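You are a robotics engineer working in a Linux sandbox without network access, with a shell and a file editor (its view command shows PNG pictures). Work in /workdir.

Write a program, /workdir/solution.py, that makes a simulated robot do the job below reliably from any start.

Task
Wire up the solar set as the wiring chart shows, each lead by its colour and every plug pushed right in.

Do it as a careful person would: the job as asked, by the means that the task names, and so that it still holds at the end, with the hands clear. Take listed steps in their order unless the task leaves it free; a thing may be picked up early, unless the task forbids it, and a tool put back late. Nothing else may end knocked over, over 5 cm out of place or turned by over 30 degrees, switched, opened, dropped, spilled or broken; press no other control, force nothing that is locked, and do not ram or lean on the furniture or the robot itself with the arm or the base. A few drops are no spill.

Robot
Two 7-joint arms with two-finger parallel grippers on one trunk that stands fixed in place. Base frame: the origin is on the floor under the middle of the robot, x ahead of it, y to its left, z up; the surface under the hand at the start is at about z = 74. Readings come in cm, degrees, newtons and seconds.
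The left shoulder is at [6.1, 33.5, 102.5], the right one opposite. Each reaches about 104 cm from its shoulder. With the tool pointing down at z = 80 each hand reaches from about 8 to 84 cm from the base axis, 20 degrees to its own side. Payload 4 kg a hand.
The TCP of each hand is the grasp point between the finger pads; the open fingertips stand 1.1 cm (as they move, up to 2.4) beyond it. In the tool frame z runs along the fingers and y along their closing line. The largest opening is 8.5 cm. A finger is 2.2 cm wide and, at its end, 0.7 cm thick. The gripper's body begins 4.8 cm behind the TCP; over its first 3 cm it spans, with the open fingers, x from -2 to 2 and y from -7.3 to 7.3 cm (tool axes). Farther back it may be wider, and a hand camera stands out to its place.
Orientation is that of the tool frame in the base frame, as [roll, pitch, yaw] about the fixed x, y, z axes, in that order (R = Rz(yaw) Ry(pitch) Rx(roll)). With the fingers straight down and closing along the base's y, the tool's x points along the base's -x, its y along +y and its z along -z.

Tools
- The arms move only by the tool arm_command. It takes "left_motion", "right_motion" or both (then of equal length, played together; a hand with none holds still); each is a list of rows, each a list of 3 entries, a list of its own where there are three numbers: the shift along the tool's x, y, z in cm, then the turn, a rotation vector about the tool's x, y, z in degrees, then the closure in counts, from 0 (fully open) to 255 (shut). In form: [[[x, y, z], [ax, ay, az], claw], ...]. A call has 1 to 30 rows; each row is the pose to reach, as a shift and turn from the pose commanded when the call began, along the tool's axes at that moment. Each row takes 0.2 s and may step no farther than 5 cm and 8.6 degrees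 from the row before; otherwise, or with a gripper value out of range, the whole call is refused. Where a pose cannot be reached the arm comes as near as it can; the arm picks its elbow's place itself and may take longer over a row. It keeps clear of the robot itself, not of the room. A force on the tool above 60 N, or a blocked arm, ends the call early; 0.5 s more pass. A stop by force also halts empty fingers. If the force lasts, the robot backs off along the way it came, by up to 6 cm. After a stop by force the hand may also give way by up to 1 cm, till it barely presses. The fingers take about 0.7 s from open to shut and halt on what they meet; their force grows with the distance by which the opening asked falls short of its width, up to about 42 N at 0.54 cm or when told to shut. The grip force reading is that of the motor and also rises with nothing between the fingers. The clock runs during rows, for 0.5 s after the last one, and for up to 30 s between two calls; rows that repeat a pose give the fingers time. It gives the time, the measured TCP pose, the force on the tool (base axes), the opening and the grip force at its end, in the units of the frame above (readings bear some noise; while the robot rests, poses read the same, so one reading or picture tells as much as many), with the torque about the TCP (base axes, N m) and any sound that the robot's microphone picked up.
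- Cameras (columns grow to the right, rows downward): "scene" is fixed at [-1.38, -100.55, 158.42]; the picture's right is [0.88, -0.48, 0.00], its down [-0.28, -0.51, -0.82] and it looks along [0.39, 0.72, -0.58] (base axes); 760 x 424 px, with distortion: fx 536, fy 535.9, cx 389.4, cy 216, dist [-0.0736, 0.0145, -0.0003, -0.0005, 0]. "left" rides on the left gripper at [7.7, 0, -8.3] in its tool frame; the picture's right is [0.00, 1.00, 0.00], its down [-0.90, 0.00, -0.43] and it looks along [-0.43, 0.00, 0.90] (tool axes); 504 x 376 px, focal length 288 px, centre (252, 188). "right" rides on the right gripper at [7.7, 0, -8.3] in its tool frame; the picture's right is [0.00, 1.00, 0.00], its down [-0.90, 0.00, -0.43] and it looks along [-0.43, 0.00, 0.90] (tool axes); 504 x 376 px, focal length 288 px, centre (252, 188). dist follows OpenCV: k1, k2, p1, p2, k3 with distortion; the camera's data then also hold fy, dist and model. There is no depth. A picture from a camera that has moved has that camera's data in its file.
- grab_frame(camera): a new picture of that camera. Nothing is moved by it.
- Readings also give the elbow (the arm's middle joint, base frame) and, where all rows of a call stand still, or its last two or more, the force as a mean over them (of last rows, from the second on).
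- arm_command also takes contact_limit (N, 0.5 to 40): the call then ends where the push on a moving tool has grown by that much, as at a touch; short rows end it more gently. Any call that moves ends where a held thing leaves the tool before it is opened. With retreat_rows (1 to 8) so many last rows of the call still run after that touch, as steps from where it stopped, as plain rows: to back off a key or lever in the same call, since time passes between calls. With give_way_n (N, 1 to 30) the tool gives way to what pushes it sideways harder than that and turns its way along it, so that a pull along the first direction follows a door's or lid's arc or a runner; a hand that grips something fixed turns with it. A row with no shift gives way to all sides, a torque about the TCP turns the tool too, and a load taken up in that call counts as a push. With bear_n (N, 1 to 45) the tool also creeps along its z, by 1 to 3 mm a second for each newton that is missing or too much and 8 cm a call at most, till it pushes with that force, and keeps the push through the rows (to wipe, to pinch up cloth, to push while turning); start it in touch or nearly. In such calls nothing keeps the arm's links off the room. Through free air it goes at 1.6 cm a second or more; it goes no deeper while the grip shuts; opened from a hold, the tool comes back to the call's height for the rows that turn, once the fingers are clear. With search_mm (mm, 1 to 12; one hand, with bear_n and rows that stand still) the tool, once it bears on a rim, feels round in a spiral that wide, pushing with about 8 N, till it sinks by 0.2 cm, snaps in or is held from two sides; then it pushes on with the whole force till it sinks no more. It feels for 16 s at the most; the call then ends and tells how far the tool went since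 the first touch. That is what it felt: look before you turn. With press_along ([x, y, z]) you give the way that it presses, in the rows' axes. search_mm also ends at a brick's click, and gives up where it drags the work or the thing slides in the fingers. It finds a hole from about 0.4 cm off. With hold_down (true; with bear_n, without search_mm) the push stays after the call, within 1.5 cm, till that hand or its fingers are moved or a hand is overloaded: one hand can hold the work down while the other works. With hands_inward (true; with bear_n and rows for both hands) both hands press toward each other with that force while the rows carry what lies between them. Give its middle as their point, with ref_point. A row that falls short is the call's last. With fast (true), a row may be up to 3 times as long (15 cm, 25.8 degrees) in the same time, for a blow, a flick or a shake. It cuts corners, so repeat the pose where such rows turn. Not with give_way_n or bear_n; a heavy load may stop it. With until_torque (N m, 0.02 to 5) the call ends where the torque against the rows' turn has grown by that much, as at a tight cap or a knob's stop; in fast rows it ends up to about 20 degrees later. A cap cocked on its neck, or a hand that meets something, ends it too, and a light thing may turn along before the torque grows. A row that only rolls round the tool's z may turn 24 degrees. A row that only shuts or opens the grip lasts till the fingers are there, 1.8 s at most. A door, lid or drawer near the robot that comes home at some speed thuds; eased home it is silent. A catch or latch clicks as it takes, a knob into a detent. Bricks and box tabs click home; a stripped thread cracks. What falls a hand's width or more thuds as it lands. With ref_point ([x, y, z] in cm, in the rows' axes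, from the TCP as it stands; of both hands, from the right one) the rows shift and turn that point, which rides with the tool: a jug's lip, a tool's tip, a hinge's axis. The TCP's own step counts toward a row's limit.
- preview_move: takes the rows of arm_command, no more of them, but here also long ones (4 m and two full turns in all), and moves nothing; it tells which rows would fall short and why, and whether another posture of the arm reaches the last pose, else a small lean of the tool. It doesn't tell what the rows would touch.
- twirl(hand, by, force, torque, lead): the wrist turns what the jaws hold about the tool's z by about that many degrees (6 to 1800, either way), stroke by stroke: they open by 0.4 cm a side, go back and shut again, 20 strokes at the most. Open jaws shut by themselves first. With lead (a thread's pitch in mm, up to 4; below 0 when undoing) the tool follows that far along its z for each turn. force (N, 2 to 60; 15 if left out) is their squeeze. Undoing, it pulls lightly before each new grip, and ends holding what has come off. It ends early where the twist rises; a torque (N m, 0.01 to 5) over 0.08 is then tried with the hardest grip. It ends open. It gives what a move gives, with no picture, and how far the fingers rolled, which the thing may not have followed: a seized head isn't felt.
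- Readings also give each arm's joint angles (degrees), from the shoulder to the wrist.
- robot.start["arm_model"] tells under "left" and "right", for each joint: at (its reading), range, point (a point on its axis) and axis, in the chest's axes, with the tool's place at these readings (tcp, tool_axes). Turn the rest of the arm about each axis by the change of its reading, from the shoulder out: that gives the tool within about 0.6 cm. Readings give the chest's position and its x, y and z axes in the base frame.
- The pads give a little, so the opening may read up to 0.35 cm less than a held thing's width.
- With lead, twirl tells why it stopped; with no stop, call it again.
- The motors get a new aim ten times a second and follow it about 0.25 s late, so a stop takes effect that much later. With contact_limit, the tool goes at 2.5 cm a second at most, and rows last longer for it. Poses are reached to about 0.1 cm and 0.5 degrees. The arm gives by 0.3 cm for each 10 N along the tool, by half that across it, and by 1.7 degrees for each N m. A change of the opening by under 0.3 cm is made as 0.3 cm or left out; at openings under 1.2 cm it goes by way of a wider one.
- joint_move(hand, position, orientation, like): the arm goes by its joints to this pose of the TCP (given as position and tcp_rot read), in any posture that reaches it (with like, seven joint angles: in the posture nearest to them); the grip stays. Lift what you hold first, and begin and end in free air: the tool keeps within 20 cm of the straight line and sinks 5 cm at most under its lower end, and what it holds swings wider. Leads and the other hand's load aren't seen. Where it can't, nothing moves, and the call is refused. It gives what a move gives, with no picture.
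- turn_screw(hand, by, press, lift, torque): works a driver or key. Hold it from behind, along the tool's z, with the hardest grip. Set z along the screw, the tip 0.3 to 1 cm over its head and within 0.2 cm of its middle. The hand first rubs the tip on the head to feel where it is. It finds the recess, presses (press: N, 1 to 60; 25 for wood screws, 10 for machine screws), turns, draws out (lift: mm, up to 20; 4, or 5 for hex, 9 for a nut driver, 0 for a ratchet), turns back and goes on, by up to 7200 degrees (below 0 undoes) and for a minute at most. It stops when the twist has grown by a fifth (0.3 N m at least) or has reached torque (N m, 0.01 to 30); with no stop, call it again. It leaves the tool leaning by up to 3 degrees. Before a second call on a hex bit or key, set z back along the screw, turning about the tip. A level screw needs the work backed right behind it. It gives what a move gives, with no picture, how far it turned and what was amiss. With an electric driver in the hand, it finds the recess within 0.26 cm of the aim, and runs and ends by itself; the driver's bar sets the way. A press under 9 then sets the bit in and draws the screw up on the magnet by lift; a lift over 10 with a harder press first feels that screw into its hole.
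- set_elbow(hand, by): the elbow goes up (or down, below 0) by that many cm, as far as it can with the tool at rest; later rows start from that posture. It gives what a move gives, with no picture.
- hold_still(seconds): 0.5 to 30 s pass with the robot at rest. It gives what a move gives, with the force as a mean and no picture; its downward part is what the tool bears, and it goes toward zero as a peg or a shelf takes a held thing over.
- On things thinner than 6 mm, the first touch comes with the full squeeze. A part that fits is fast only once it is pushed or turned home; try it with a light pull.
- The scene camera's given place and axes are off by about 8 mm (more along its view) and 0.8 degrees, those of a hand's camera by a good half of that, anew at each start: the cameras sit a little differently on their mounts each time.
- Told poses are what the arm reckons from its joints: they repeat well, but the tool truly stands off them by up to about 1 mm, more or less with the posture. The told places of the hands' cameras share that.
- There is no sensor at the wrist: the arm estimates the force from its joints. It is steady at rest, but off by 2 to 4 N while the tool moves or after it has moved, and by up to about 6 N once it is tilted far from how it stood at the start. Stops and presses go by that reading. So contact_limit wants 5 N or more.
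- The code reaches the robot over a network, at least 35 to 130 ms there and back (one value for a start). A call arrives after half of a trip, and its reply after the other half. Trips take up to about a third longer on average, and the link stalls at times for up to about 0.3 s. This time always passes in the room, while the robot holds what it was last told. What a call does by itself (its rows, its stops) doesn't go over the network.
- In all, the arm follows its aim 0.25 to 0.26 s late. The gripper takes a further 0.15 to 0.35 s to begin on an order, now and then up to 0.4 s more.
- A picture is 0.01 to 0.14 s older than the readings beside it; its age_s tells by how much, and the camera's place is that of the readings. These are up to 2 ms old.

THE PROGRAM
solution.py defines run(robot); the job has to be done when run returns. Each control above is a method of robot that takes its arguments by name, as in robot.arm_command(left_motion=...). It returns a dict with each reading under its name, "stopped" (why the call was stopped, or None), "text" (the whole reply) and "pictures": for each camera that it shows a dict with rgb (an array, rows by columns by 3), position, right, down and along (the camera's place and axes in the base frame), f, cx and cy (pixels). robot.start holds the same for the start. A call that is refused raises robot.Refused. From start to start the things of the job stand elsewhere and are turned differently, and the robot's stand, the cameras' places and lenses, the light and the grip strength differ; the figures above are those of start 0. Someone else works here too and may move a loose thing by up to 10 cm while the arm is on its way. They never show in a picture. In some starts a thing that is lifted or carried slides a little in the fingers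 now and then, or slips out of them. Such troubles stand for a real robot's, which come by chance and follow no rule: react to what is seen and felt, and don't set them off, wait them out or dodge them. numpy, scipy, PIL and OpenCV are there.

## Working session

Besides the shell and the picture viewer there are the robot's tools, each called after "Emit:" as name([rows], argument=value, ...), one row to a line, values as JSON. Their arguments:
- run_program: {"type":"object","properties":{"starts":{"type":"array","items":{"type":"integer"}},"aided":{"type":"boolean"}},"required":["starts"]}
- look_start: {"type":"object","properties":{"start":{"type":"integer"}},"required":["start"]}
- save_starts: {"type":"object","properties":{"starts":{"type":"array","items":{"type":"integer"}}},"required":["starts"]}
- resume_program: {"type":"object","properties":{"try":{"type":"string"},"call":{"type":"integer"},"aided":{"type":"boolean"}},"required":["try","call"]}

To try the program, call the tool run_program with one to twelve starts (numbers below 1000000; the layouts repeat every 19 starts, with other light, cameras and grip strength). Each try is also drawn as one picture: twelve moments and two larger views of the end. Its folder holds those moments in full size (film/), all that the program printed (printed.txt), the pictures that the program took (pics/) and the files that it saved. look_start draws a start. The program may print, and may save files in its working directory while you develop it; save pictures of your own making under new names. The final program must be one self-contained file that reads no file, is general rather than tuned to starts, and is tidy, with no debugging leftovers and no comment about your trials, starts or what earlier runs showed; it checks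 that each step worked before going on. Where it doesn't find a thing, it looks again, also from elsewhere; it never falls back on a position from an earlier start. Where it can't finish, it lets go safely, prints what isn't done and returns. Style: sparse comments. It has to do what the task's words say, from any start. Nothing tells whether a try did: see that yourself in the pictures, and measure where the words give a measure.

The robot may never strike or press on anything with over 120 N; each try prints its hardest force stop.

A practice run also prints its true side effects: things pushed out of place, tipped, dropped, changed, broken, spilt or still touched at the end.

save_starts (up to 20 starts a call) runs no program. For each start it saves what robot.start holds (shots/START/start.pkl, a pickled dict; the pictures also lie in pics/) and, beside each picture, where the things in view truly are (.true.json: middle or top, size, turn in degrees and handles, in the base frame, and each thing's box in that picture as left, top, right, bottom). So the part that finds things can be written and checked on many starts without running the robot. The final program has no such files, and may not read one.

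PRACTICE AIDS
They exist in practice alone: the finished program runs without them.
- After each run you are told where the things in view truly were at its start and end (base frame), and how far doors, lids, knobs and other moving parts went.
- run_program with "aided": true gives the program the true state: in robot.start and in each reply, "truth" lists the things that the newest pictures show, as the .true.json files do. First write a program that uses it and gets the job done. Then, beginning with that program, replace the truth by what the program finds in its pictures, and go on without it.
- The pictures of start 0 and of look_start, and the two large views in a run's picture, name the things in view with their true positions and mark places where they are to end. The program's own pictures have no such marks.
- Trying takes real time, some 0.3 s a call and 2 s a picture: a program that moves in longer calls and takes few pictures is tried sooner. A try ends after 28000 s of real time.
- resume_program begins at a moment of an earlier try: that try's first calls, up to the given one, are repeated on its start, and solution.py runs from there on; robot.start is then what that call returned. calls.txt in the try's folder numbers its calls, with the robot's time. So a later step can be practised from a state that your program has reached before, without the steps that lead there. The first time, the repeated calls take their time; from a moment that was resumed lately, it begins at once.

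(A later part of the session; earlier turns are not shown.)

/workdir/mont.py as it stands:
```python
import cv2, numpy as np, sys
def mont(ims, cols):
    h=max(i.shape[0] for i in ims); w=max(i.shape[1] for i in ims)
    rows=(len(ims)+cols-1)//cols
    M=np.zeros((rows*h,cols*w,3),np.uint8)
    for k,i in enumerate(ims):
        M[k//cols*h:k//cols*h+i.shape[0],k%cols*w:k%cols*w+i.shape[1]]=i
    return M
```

View /workdir/view/scene0.png

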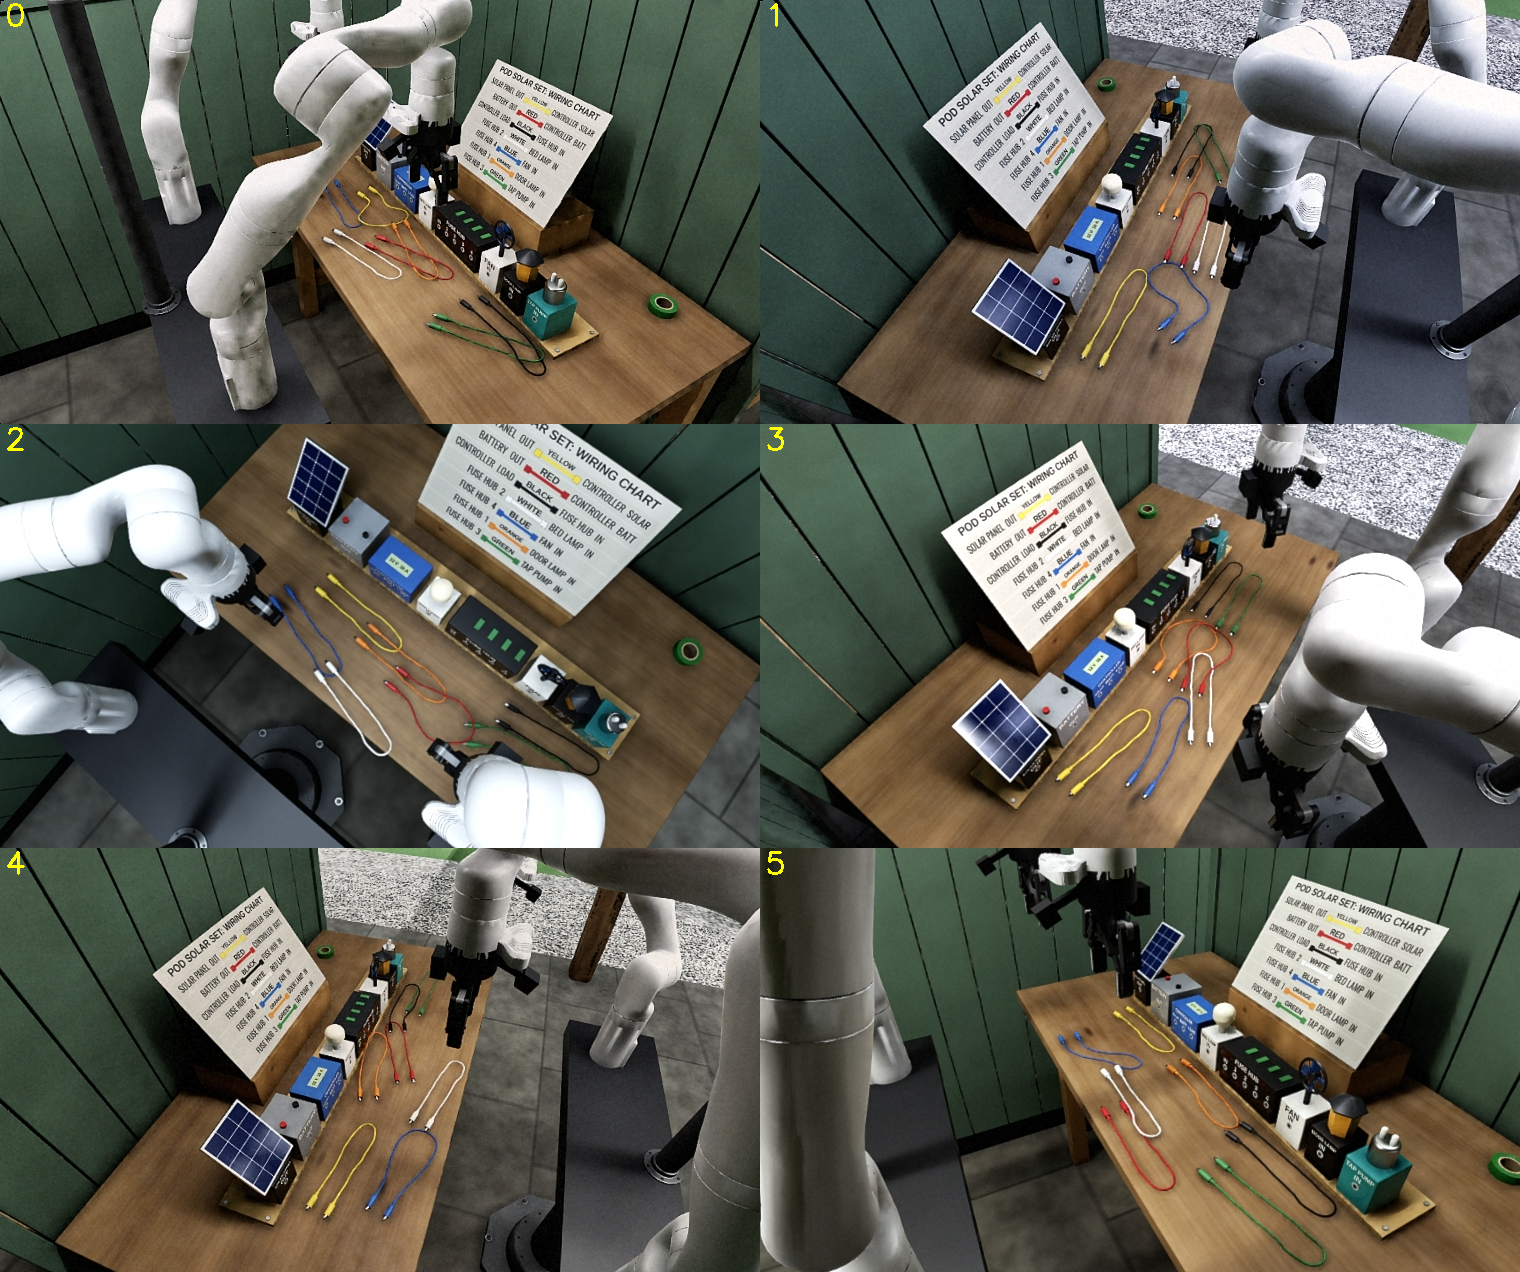

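View /workdir/view/hand0.png

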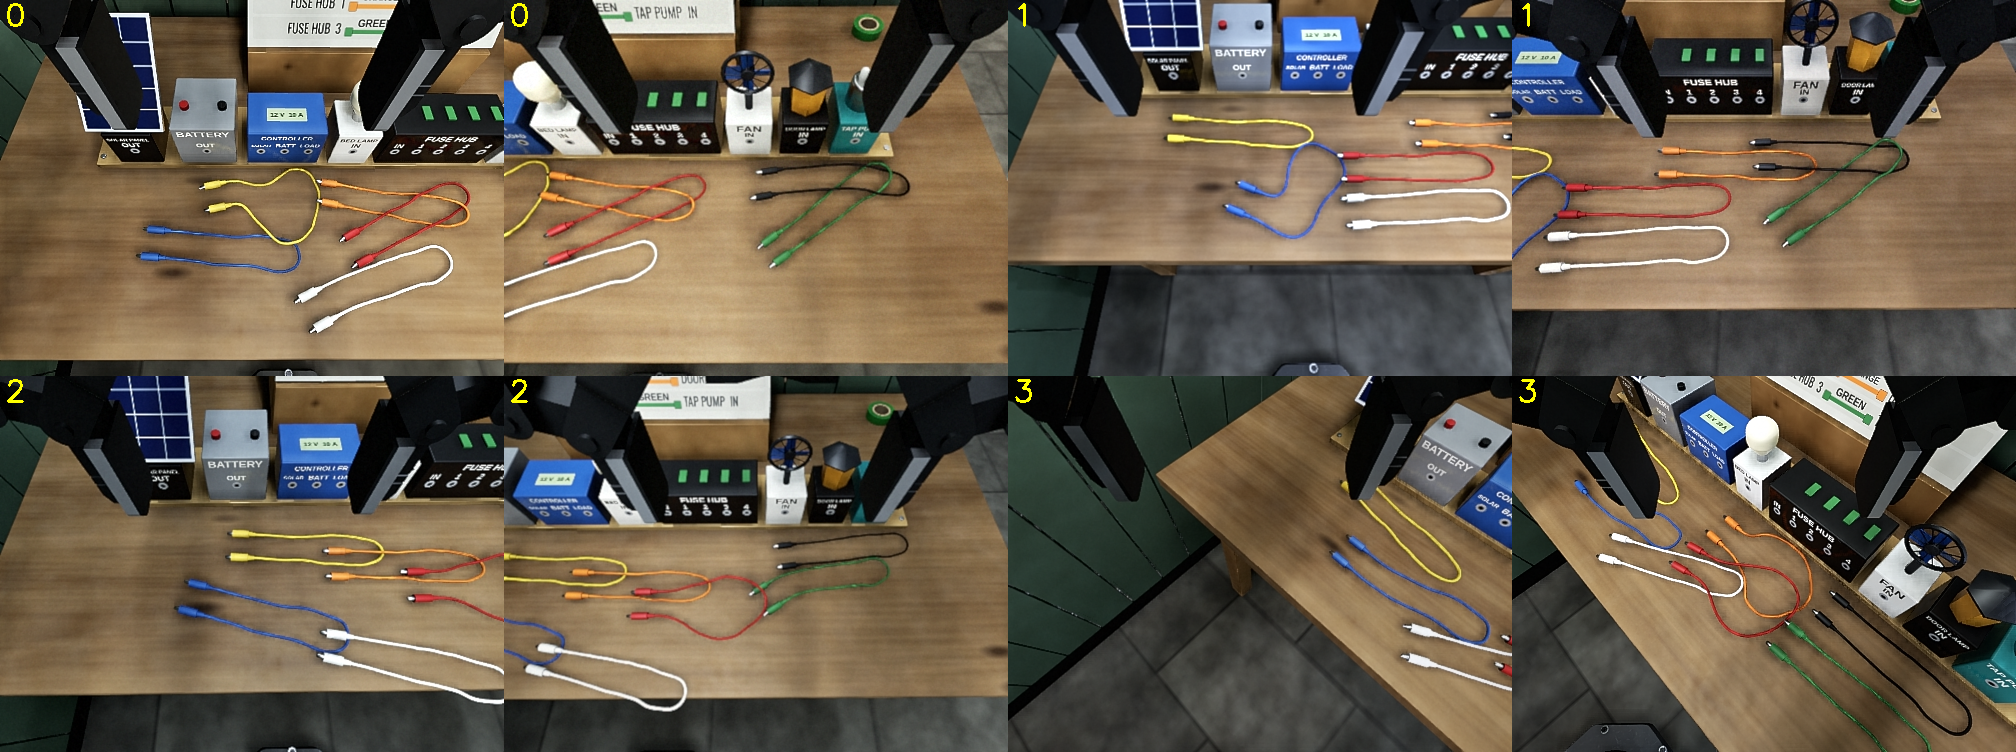

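View /workdir/view/scene1.png

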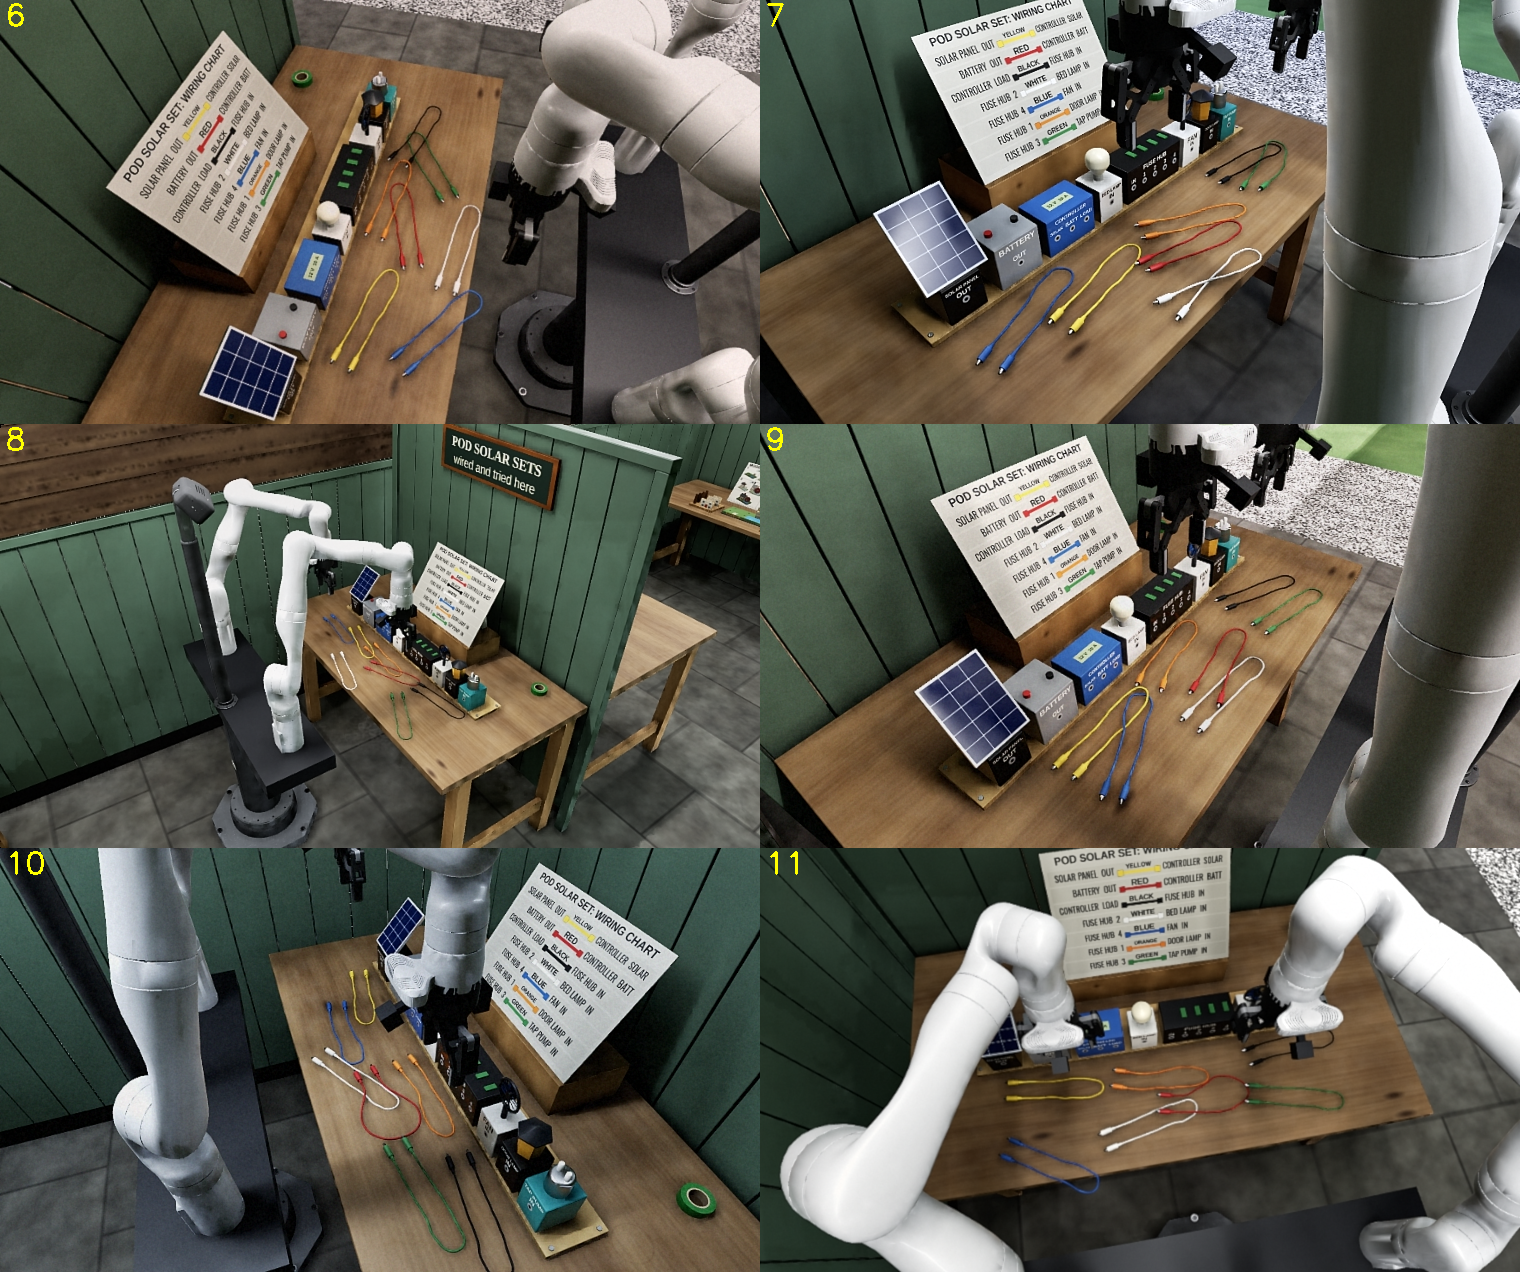

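View /workdir/view/scene2.png

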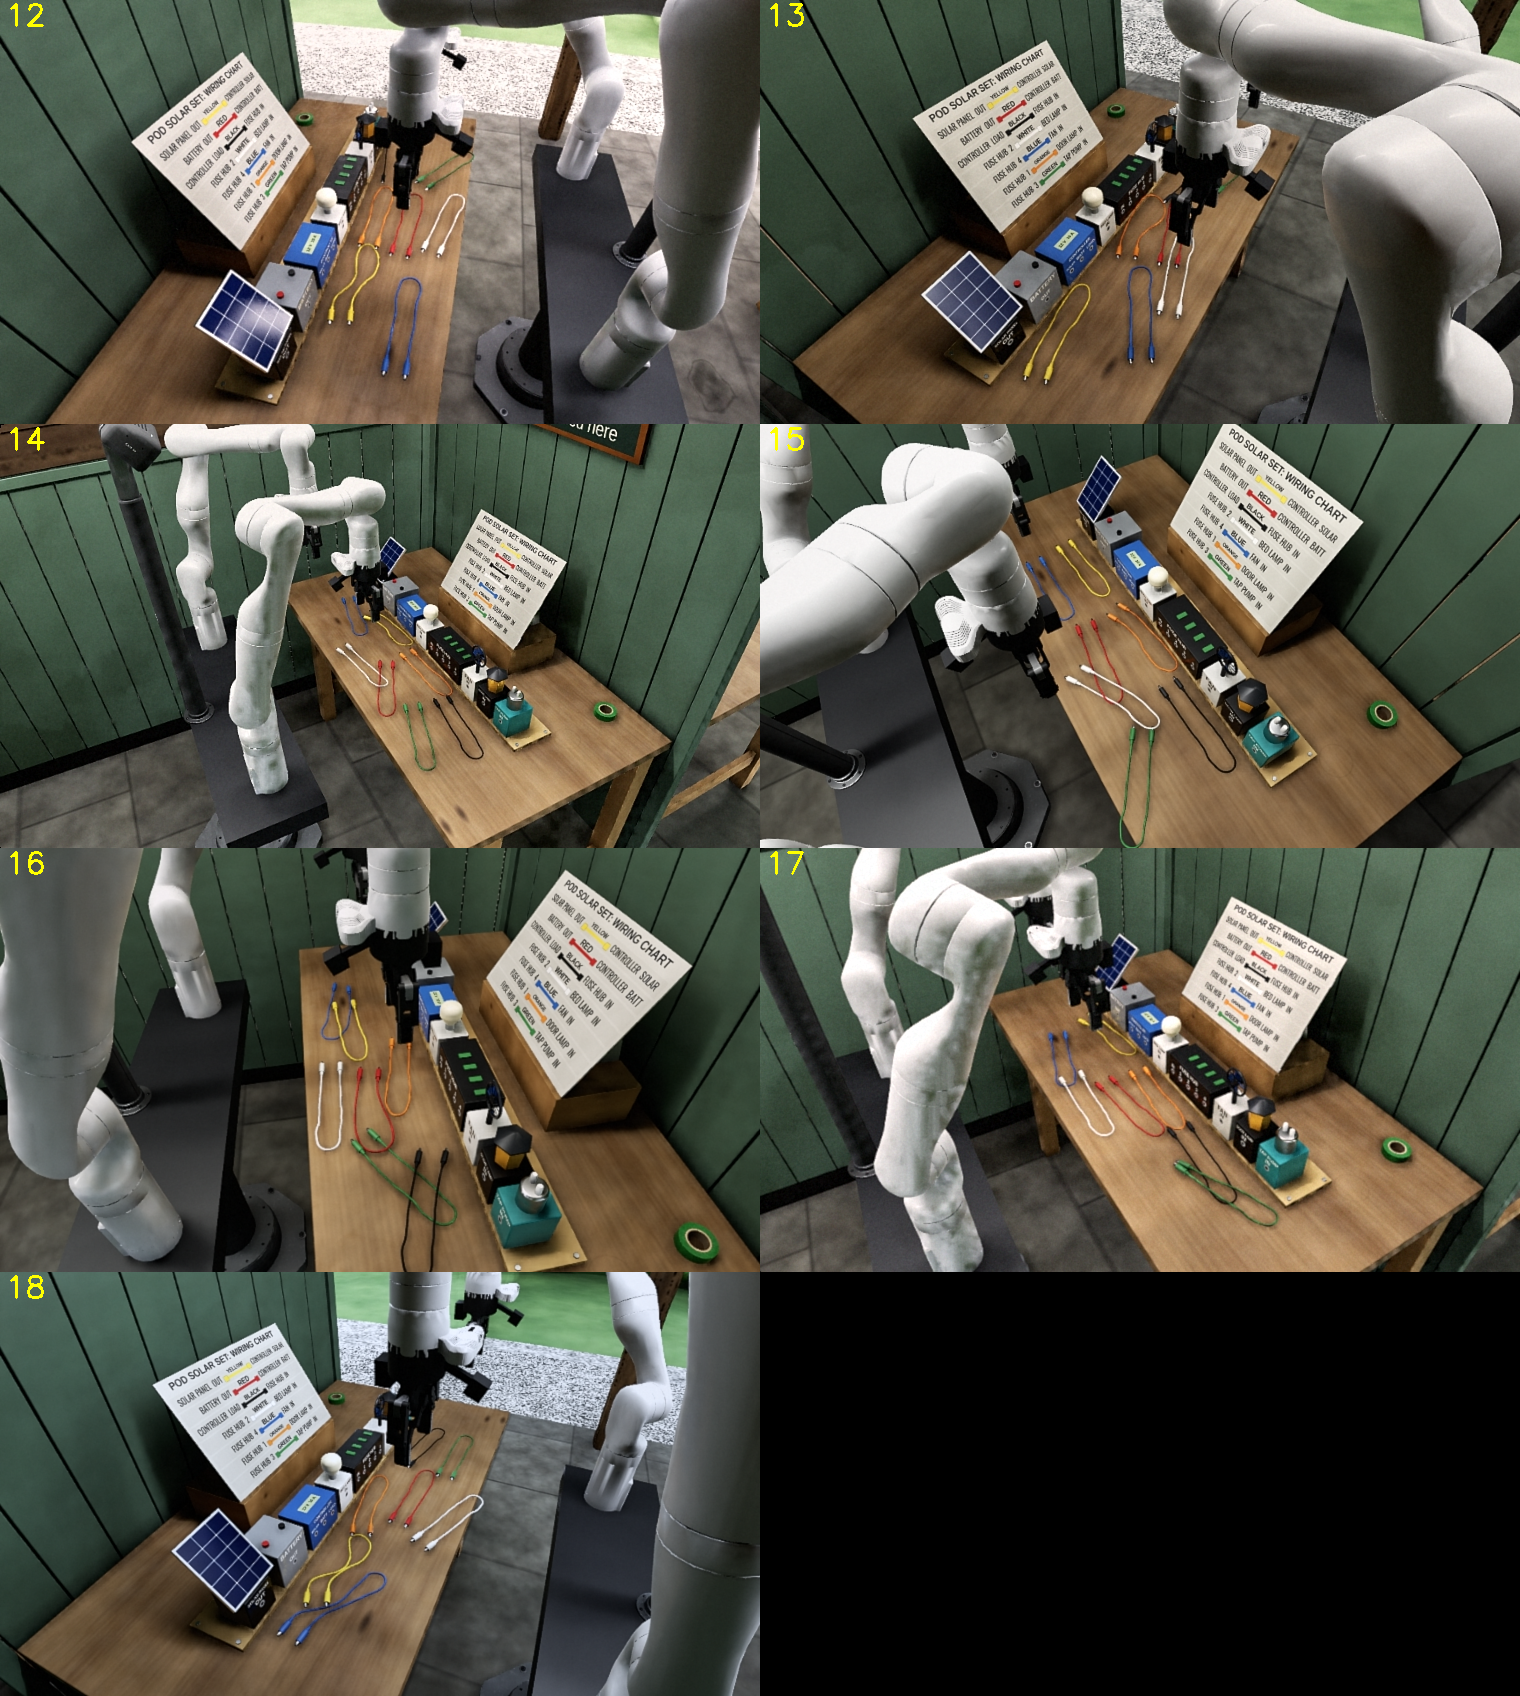

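```bash
cd /workdir; python3 -c "
import pickle, json
for k in range(19):
    s=pickle.load(open(f'shots/{k}/start.pkl','rb'))
    print(k,s['left_position'],s['left_tcp_rot'],s['right_position'],s['right_tcp_rot'],s['chest position'],s['pictures']['left']['f'],s['pictures']['right']['f'],s['pictures']['left']['rgb'].shape, s['pictures']['scene']['position'], s['arm_model']['left']['point'][0], s['arm_model']['right']['point'][0])
for k in range(19):
    names={}
    for c in ['scene','left','right']:
        for t in json.load(open(f'shots/{k}/pics/000_{c}.true.json'))['things']:
            names[(t['name'],tuple(t['centre']))]=1
    print(k,[(n,c) for n,c in names if 'lead' not in n and ('plug' not in n or 'yellow' in n or 'black' in n)])
"
```

```text
0 [44.27, 12.61, 110.64] [-180.0, 0.0, -179.9] [43.62, -32.41, 108.17] [180.0, 0.0, 179.9] [-0.01, 0.01, 102.48] 287.8 287.8 (376, 504, 3) [  -1.38 -100.55  158.42] [6.0, 33.0, -12.84] [6.0, -33.0, -12.84]
1 [42.72, 16.98, 106.48] [-180.0, 0.0, 179.9] [48.03, -25.49, 104.56] [-180.0, 0.0, 179.9] [0.0, -0.0, 102.48] 287.8 287.8 (376, 504, 3) [ 41.59  50.41 158.16] [6.0, 33.0, -12.84] [6.0, -33.0, -12.84]
2 [44.29, 12.53, 105.51] [-179.9, 0.0, -179.9] [44.17, -31.73, 111.43] [179.9, 0.0, 179.9] [0.02, 0.01, 102.48] 287.8 287.8 (376, 504, 3) [ 43.11 -18.25 180.26] [6.0, 33.0, -12.84] [6.0, -33.0, -12.84]
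3 [54.33, -1.42, 107.14] [180.0, 0.1, 180.0] [37.23, -48.97, 108.59] [-180.0, -0.1, 180.0] [0.01, -0.0, 102.48] 287.8 287.8 (376, 504, 3) [ 72.14  14.28 159.74] [6.0, 33.0, -12.84] [6.0, -33.0, -12.84]
4 [44.68, 10.48, 112.11] [-180.0, 0.1, 179.9] [45.3, -30.0, 107.51] [180.0, 0.0, -180.0] [-0.01, -0.01, 102.48] 287.8 287.8 (376, 504, 3) [ 40.57  58.91 152.78] [6.0, 33.0, -12.84] [6.0, -33.0, -12.84]
5 [42.18, 18.46, 109.4] [-180.0, 0.0, -179.9] [43.41, -15.03, 109.67] [-179.9, 0.1, -179.9] [-0.0, -0.0, 102.48] 287.8 287.8 (376, 504, 3) [ 21.53 -70.98 136.7 ] [6.0, 33.0, -12.84] [6.0, -33.0, -12.84]
6 [41.01, 20.75, 111.9] [-180.0, 0.0, 180.0] [36.8, -7.81, 113.67] [180.0, 0.0, 180.0] [-0.01, -0.01, 102.49] 287.8 287.8 (376, 504, 3) [ 50.43  53.51 161.76] [6.0, 33.0, -12.84] [6.0, -33.0, -12.84]
7 [41.89, 18.97, 112.65] [-180.0, 0.1, 179.9] [46.72, -27.78, 105.93] [180.0, 0.0, 179.9] [0.01, 0.0, 102.47] 287.8 287.8 (376, 504, 3) [  7.65  61.45 141.33] [6.0, 33.0, -12.84] [6.0, -33.0, -12.84]
8 [44.86, 10.2, 103.2] [-180.0, 0.0, -180.0] [47.82, -38.81, 105.31] [180.0, 0.1, -180.0] [-0.01, 0.01, 102.48] 287.8 287.8 (376, 504, 3) [ -38.65 -161.43  210.09] [6.0, 33.0, -12.84] [6.0, -33.0, -12.84]
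9 [40.39, 21.96, 113.07] [180.0, 0.0, 180.0] [43.29, -15.51, 106.91] [-180.0, 0.0, -180.0] [0.01, 0.0, 102.47] 287.8 287.8 (376, 504, 3) [ 11.31  66.8  145.38] [6.0, 33.0, -12.84] [6.0, -33.0, -12.84]
10 [45.16, 8.7, 110.57] [180.0, 0.0, 180.0] [45.56, -37.05, 103.87] [-179.9, 0.1, 180.0] [-0.01, -0.01, 102.47] 287.8 287.8 (376, 504, 3) [ 23.9  -79.07 148.59] [6.0, 33.0, -12.84] [6.0, -33.0, -12.84]
11 [51.74, 27.05, 104.27] [180.0, 0.0, 180.0] [45.27, -8.1, 111.08] [179.9, 0.0, 180.0] [-0.0, -0.01, 102.49] 287.8 287.8 (376, 504, 3) [ 16.58  17.46 177.33] [6.0, 33.0, -12.84] [6.0, -33.0, -12.84]
12 [49.18, 23.2, 105.44] [180.0, 0.1, 180.0] [52.67, -13.21, 103.22] [179.9, 0.0, -179.9] [0.01, -0.0, 102.48] 287.8 287.8 (376, 504, 3) [ 41.33  73.86 148.51] [6.0, 33.0, -12.84] [6.0, -33.0, -12.84]
13 [43.53, 15.04, 108.62] [-179.9, 0.1, -180.0] [47.57, -26.27, 108.48] [-180.0, 0.1, 179.9] [-0.0, -0.01, 102.48] 287.8 287.8 (376, 504, 3) [ 25.96  58.48 153.62] [6.0, 33.0, -12.84] [6.0, -33.0, -12.84]
14 [36.78, 8.03, 113.63] [-180.0, 0.0, 180.0] [41.6, -19.55, 107.37] [179.9, 0.1, -180.0] [0.0, 0.01, 102.48] 287.8 287.8 (376, 504, 3) [  -4.72 -125.81  184.7 ] [6.0, 33.0, -12.84] [6.0, -33.0, -12.84]
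15 [51.2, 18.12, 104.1] [180.0, 0.0, 180.0] [41.39, -20.06, 108.52] [-180.0, 0.0, 179.9] [0.01, 0.01, 102.49] 287.8 287.8 (376, 504, 3) [ 41.47 -54.11 161.64] [6.0, 33.0, -12.84] [6.0, -33.0, -12.84]
16 [49.85, 21.51, 104.41] [179.8, 0.1, 179.6] [49.35, -22.68, 105.66] [-180.0, 0.0, -180.0] [-0.0, 0.0, 102.49] 287.8 287.8 (376, 504, 3) [ 40.27 -71.77 142.68] [6.0, 33.0, -12.84] [6.0, -33.0, -12.84]
17 [44.85, 10.11, 107.87] [-180.0, 0.0, -180.0] [39.75, -23.02, 112.13] [179.9, 0.1, 180.0] [0.0, -0.01, 102.5] 287.8 287.8 (376, 504, 3) [  8.74 -99.48 163.61] [6.0, 33.0, -12.84] [6.0, -33.0, -12.84]
18 [42.97, 16.29, 112.34] [-180.0, 0.0, -180.0] [44.77, -30.8, 108.11] [180.0, 0.0, -180.0] [0.0, 0.0, 102.47] 287.8 287.8 (376, 504, 3) [ 27.61  63.1  143.27] [6.0, 33.0, -12.84] [6.0, -33.0, -12.84]
0 [('yellow plug', (53.9, 17.8, 74.6)), ('yellow plug', (58.0, 18.8, 74.6)), ('black plug', (54.7, -33.7, 74.6)), ('black plug', (59.2, -34.6, 74.6))]
1 [('yellow plug', (62.4, 30.4, 74.6)), ('yellow plug', (66.6, 30.1, 74.6)), ('black plug', (62.5, -25.9, 74.6)), ('black plug', (67.1, -25.3, 74.6))]
2 [('yellow plug', (56.5, 14.1, 74.6)), ('yellow plug', (60.7, 13.9, 74.6)), ('black plug', (58.6, -37.2, 74.6)), ('black plug', (62.7, -36.7, 74.6))]
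3 [('yellow plug', (80.1, -18.0, 74.6)), ('yellow plug', (82.5, -21.5, 74.6)), ('black plug', (40.6, -58.3, 74.6)), ('black plug', (43.6, -61.2, 74.6))]
4 [('yellow plug', (62.3, 32.1, 74.6)), ('yellow plug', (66.5, 31.6, 74.6)), ('black plug', (63.9, -26.0, 74.6)), ('black plug', (67.8, -24.6, 74.6))]
5 [('yellow plug', (63.6, 32.8, 74.6)), ('yellow plug', (67.8, 33.7, 74.6)), ('black plug', (64.1, -20.6, 74.6)), ('black plug', (68.2, -19.7, 74.6))]
6 [('yellow plug', (62.9, 36.9, 74.6)), ('yellow plug', (67.0, 36.0, 74.6)), ('black plug', (63.6, -17.3, 74.6)), ('black plug', (68.5, -18.3, 74.6))]
7 [('yellow plug', (52.1, 25.6, 74.6)), ('yellow plug', (56.2, 26.4, 74.6)), ('black plug', (57.1, -26.5, 74.6)), ('black plug', (61.2, -27.2, 74.6))]
8 [('yellow plug', (58.2, 15.6, 74.6)), ('yellow plug', (62.3, 14.7, 74.6)), ('black plug', (58.0, -34.4, 74.6)), ('black plug', (62.1, -33.2, 74.6))]
9 [('yellow plug', (48.5, 39.1, 74.6)), ('yellow plug', (52.7, 39.6, 74.6)), ('black plug', (49.0, -17.8, 74.6)), ('black plug', (52.9, -19.5, 74.6))]
10 [('yellow plug', (49.0, 30.2, 74.6)), ('yellow plug', (53.2, 29.4, 74.6)), ('black plug', (49.3, -37.7, 74.6)), ('black plug', (53.5, -38.1, 74.6))]
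11 [('yellow plug', (54.2, 45.4, 74.6)), ('yellow plug', (58.4, 44.9, 74.6)), ('black plug', (53.4, -16.9, 74.6)), ('black plug', (57.5, -16.0, 74.6))]
12 [('yellow plug', (58.8, 32.6, 74.6)), ('yellow plug', (62.9, 33.4, 74.6)), ('black plug', (58.7, -15.6, 74.6)), ('black plug', (62.9, -15.0, 74.6))]
13 [('yellow plug', (63.2, 36.2, 74.6)), ('yellow plug', (67.2, 37.7, 74.6)), ('black plug', (62.1, -19.3, 74.6)), ('black plug', (66.3, -19.8, 74.6))]
14 [('yellow plug', (58.5, 19.7, 74.6)), ('yellow plug', (62.2, 21.9, 74.6)), ('black plug', (57.8, -29.5, 74.6)), ('black plug', (61.9, -30.0, 74.6))]
15 [('yellow plug', (62.2, 35.0, 74.6)), ('yellow plug', (66.4, 35.3, 74.6)), ('black plug', (64.1, -20.2, 74.6)), ('black plug', (68.3, -20.0, 74.6))]
16 [('yellow plug', (41.4, 26.3, 74.6)), ('yellow plug', (46.5, 26.5, 74.6)), ('black plug', (52.7, -25.5, 74.6)), ('black plug', (57.5, -26.4, 74.6))]
17 [('yellow plug', (58.8, 27.3, 74.6)), ('yellow plug', (62.7, 28.8, 74.6)), ('black plug', (57.7, -25.4, 74.6)), ('black plug', (62.5, -25.8, 74.6))]
18 [('yellow plug', (58.1, 22.3, 74.6)), ('yellow plug', (61.9, 24.1, 74.6)), ('black plug', (58.5, -28.4, 74.6)), ('black plug', (62.6, -29.1, 74.6))]
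```

```bash
cd /workdir; cat > solution.py <<'E'
import numpy as np, time, pickle
from scipy.spatial.transform import Rotation as Rot

def tool(yaw, tilt):
    return (Rot.from_euler('z', yaw, degrees=True) * Rot.from_euler('y', -tilt, degrees=True)).as_matrix() @ np.diag([-1., 1, -1])

class B:
    def __init__(s, robot):
        s.r = robot; s.last = robot.start; s.log=[]
    def pose(s, h):
        return np.array(s.last[h+'_position']), Rot.from_euler('xyz', s.last[h+'_tcp_rot'], degrees=True).as_matrix()
    def go(s, h, p, R, claw, step=4.0, **kw):
        p = np.array(p, float)
        while True:
            p0, R0 = s.pose(h)
            d = R0.T @ (p - p0); w = Rot.from_matrix(R0.T @ R).as_rotvec(degrees=True)
            n = max(1, int(np.ceil(max(np.linalg.norm(d)/step, np.linalg.norm(w)/8))))
            rows = [[list(map(float,d*k/n)), list(map(float,w*k/n)), claw] for k in range(1, min(n,30)+1)]
            t=time.time()
            s.last = s.r.arm_command(**{h+'_motion': rows}, **kw)
            print('go',h,p,len(rows),'wall',round(time.time()-t,2),'t',s.last['t'],list(s.last['pictures']), s.last[h+'_position'], s.last[h+'_tcp_rot'], s.last['stopped'], s.last[h+'_contact_force'], s.last[h+'_opening'])
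            if n <= 30: return s.last
    def snap(s, h):
        t=time.time()
        r = s.r.grab_frame(camera=h)
        print('snap', round(time.time()-t,2), list(r.keys()))
        s.log.append((h, s.pose(h) if h!='scene' else None, r['pictures'][h], r.get('truth')))
        return r

def run(robot):
    b = B(robot)
    print([a for a in dir(robot) if not a.startswith('_')])
    r = b.go('left', [52, 12, 90], tool(0, 20), 0)
    print(r['text'])
    r = b.snap('left'); print(r['text'])
    b.go('left', [56, 10, 82], tool(0, 20), 0); b.snap('left')
    b.go('left', [56, 25, 82], tool(0, 20), 0); b.snap('left')
    b.go('left', [56, -12, 82], tool(0, 20), 0); b.snap('left')
    b.go('left', [50.1, 27.1, 84], tool(85, 0), 0); b.snap('left')
    b.go('left', [50.1, 27.1, 79], tool(85, 0), 160); b.snap('left')
    b.go('left', [50.1, 27.1, 79], tool(0, 0), 160); b.snap('left')
    b.snap('scene')
    pickle.dump(b.log, open('log.pkl','wb'))
E
python3 -c "
from mont import *
import pickle
box={0:(440,50,620,230),1:(160,15,360,235),2:(410,0,690,200),3:(175,10,385,230),4:(145,35,335,235),5:(465,20,695,225),6:(100,25,320,280),7:(145,0,370,185),8:(415,110,515,215),9:(165,5,385,220),10:(470,10,685,240),11:(270,0,480,140),12:(125,45,315,255),13:(145,35,350,235),14:(435,80,575,230),15:(400,0,610,205),16:(480,15,700,255),17:(415,45,595,225),18:(145,45,340,235)}
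ims=[]
for s,(a,b,c,d) in box.items():
    i=cv2.imread(f'shots/{s}/pics/000_scene.png')[b:d,a:c]
    k=380/max(i.shape[:2]); i=cv2.resize(i,None,fx=k,fy=k,interpolation=cv2.INTER_CUBIC); cv2.putText(i,str(s),(5,25),0,1,(0,255,255),2); ims.append(i)
cv2.imwrite('view/charts.png',mont(ims,5))
"
```

```text
(no output)
```

View /workdir/view/charts.png

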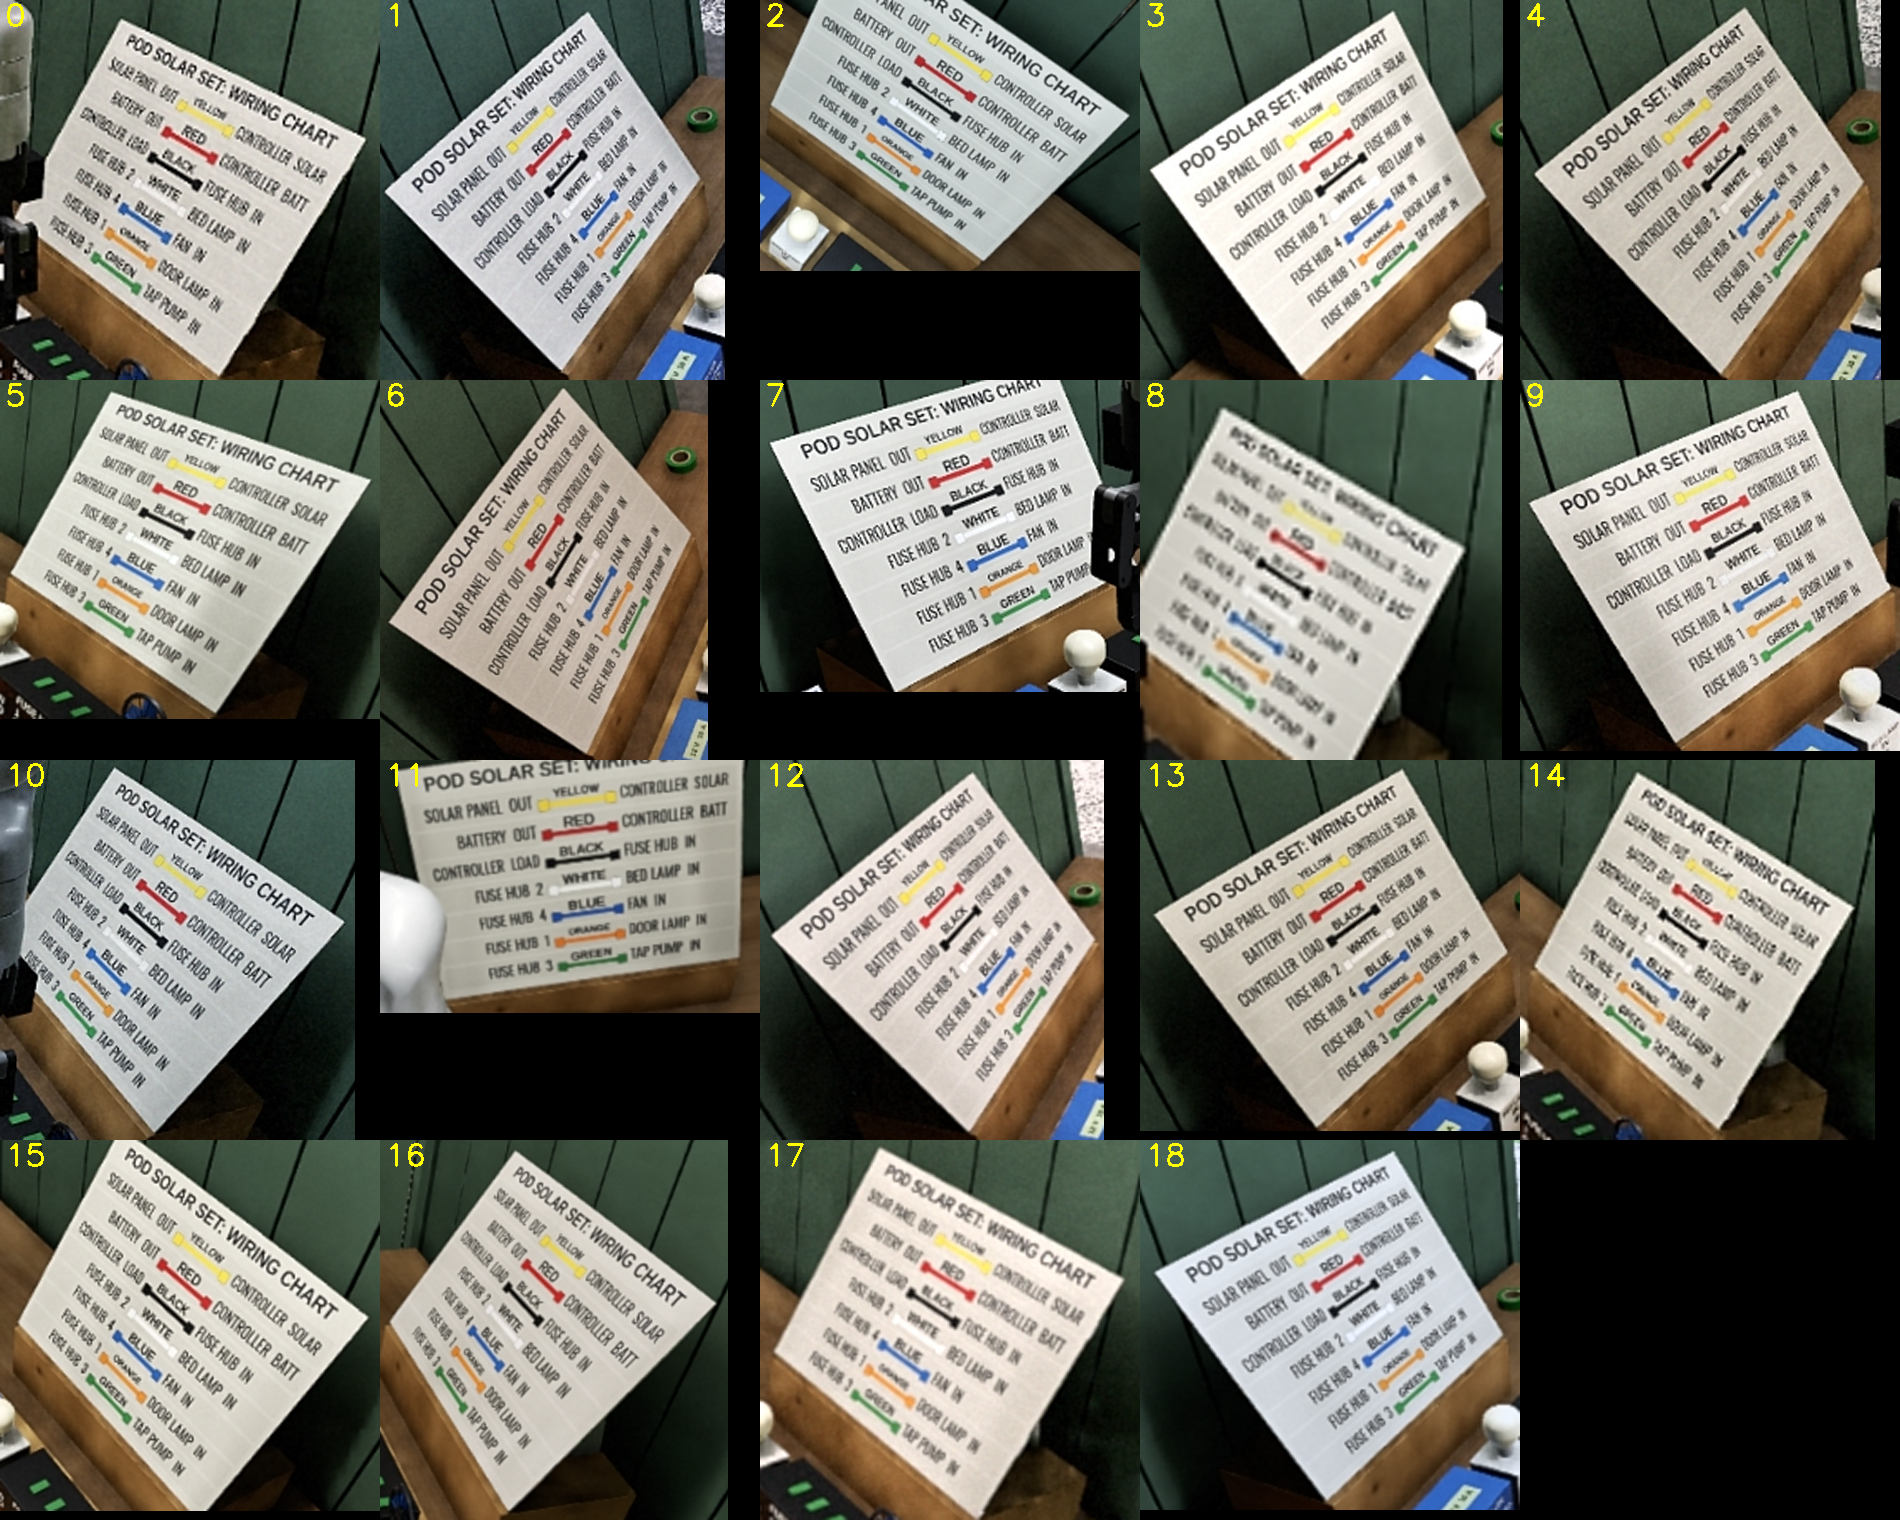

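Emit:
run_program(starts=[0], aided=true)

```text
start 0: the program ran to its end; ended at 17 s after 15 calls; force stops 0; side effects: none; picture: runs/002_start0/film.png
truly, at the start (base frame, cm): yellow lead middle [55.1, 7.5, 74.3]; yellow plug middle [53.9, 17.8, 74.6], turned 19.0 degrees; yellow plug middle [58.0, 18.8, 74.6], turned -170.0 degrees; red lead middle [53.1, -15.4, 74.5]; red plug middle [45.4, -4.7, 74.6], turned 27.0 degrees; red plug middle [49.4, -3.3, 74.6], turned 14.0 degrees; black lead middle [57.6, -46.8, 74.5]; black plug middle [54.7, -33.7, 74.6], turned -170.0 degrees; black plug middle [59.2, -34.6, 74.6], turned -172.0 degrees; white lead middle [43.1, -8.6, 74.2]; white plug middle [36.7, 2.4, 74.6], turned -164.0 degrees; white plug middle [40.5, 4.2, 74.6], turned 35.0 degrees; blue lead middle [47.0, 14.5, 74.3]; blue plug middle [46.0, 27.5, 74.6], turned 168.0 degrees; blue plug middle [50.1, 27.1, 74.6], turned 98.0 degrees; orange lead middle [54.3, -13.3, 74.3]
truly, at the end (base frame, cm): yellow lead middle [55.1, 7.5, 74.3]; yellow plug middle [53.9, 17.8, 74.6], turned 19.0 degrees; yellow plug middle [58.0, 18.8, 74.6], turned -170.0 degrees; red lead middle [53.1, -15.4, 74.5]; red plug middle [45.4, -4.7, 74.6], turned 27.0 degrees; red plug middle [49.4, -3.3, 74.6], turned 14.0 degrees; black lead middle [57.6, -46.8, 74.5]; black plug middle [54.7, -33.7, 74.6], turned -170.0 degrees; black plug middle [59.2, -34.6, 74.6], turned -172.0 degrees; white lead middle [43.1, -8.6, 74.2]; white plug middle [36.7, 2.4, 74.6], turned -164.0 degrees; white plug middle [40.5, 4.2, 74.6], turned 35.0 degrees; blue lead middle [47.0, 14.5, 74.3]; blue plug middle [46.0, 27.5, 74.6], turned 168.0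 degrees; blue plug middle [50.1, 27.1, 74.6], turned 98.0 degrees; orange lead middle [54.3, -13.3, 74.3]
['Refused', 'start']
go left [52. 12. 90.] 6 wall 1.45 t 1.9 [] [52.02, 12.02, 90.03] [179.8, 19.9, -179.9] None [1.0, 2.6, -0.1] 8.51
t: 1.9
left_position: [52.02, 12.02, 90.03]
left_tcp_rot: [179.8, 19.9, -179.9]
left_contact_force: [1.0, 2.6, -0.1]
left_wrist_torque: [-0.55, 0.22, -0.21]
left_opening: 8.51
left_finger_force: 0.1
left_joint angles: [17.1, 27.1, -18.7, 106.6, 34.6, 35.3, 120.7]
left_elbow: [24.3, 27.86, 139.98]
right_position: [43.62, -32.42, 108.18]
right_tcp_rot: [180.0, 0.0, 179.9]
right_contact_force: [0.1, -0.2, 0.3]
right_wrist_torque: [0.12, 0.04, 0.06]
right_opening: 8.51
right_finger_force: 0.0
right_joint angles: [-52.7, 33.3, -90.2, 88.5, 33.3, 91.4, 143.3]
right_elbow: [18.69, -51.61, 137.99]
left joints allow a turn about the tool's z of: [80.0, -360.0]
chest position: [-0.01, 0.01, 102.48]
chest axes: [[1.0, 0.0, 0.0], [0.0, 1.0, 0.0], [0.0, 0.0, 1.0]]
snap 0.5 ['stopped', 'text', 'taken', 'truth', 'pictures']
taken
go left [56. 10. 82.] 3 wall 0.98 t 3.3 [] [55.97, 9.89, 81.99] [180.0, 20.2, 179.7] None [-0.1, 2.1, -0.5] 8.51
snap 0.55 ['stopped', 'text', 'taken', 'truth', 'pictures']
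go left [56. 25. 82.] 4 wall 0.97 t 4.7 [] [55.94, 25.06, 81.95] [-179.6, 20.0, -180.0] None [1.2, 1.9, -1.4] 8.51
snap 0.4 ['stopped', 'text', 'taken', 'truth', 'pictures']
go left [ 56. -12.  82.] 10 wall 2.29 t 8.1 [] [56.25, -11.95, 81.89] [179.7, 19.8, -179.9] None [1.3, 1.8, -1.2] 8.51
snap 0.65 ['stopped', 'text', 'taken', 'truth', 'pictures']
go left [50.1 27.1 84. ] 11 wall 2.6 t 11.7 [] [50.07, 27.04, 83.97] [-179.7, -0.1, -95.2] None [1.1, 1.7, -1.3] 8.51
snap 0.4 ['stopped', 'text', 'taken', 'truth', 'pictures']
go left [50.1 27.1 79. ] 2 wall 1.54 t 14.0 [] [50.08, 27.13, 78.98] [179.6, 0.1, -94.8] None [1.3, 1.0, 0.1] 3.23
snap 0.53 ['stopped', 'text', 'taken', 'truth', 'pictures']
go left [50.1 27.1 79. ] 11 wall 1.87 t 16.8 [] [50.12, 27.04, 79.03] [-179.9, 0.3, 179.7] None [0.9, 0.9, -1.3] 3.23
snap 0.4 ['stopped', 'text', 'taken', 'truth', 'pictures']
snap 0.6 ['stopped', 'text', 'taken', 'truth', 'pictures']
```

```bash
cd /workdir; ls runs/002_start0 runs/002_start0/pics; cat runs/002_start0/calls.txt | cut -c1-150; python3 -c "
from mont import *
import pickle
L=pickle.load(open('runs/002_start0/log.pkl','rb'))
ims=[cv2.resize(l[2]['rgb'][::-1,::-1,::-1],None,fx=1.5,fy=1.5,interpolation=cv2.INTER_CUBIC) for l in L[:7]]
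cv2.imwrite('view/a.png',mont(ims[:4],2))
cv2.imwrite('view/b.png',mont(ims[4:]+[L[7][2]['rgb'][:,:,::-1]],2))
print({k:v for k,v in L[0][2].items() if k!='rgb'})
"
```

```text
runs/002_start0:
calls.txt
film
film.png
log.pkl
pics
printed.txt
solution.py

runs/002_start0/pics:
000_left.json
000_left.png
000_right.json
000_right.png
000_scene.json
000_scene.png
002_left.json
002_left.png
004_left.json
004_left.png
006_left.json
006_left.png
009_left.json
009_left.png
011_left.json
011_left.png
014_left.json
014_left.png
016_left.json
016_left.png
017_scene.json
017_scene.png
1 1.9 s arm_command
2 2.0 s grab_frame
3 3.3 s arm_command
4 3.4 s grab_frame
5 4.7 s arm_command
6 4.8 s grab_frame
7 8.1 s arm_command
8 8.2 s grab_frame
9 11.7 s arm_command
10 11.8 s grab_frame
11 14.0 s arm_command
12 14.0 s grab_frame
13 16.8 s arm_command
14 16.9 s grab_frame
15 16.9 s grab_frame
{'position': array([42.03, 11.79, 95.14]), 'right': array([-0.0034,  1.    ,  0.0022]), 'down': array([0.7015, 0.0009, 0.7127]), 'along': array([ 0.7127,  0.0039, -0.7015]), 'f': 287.8, 'cx': 252.0, 'cy': 188.0, 'age_s': 0.054}
```

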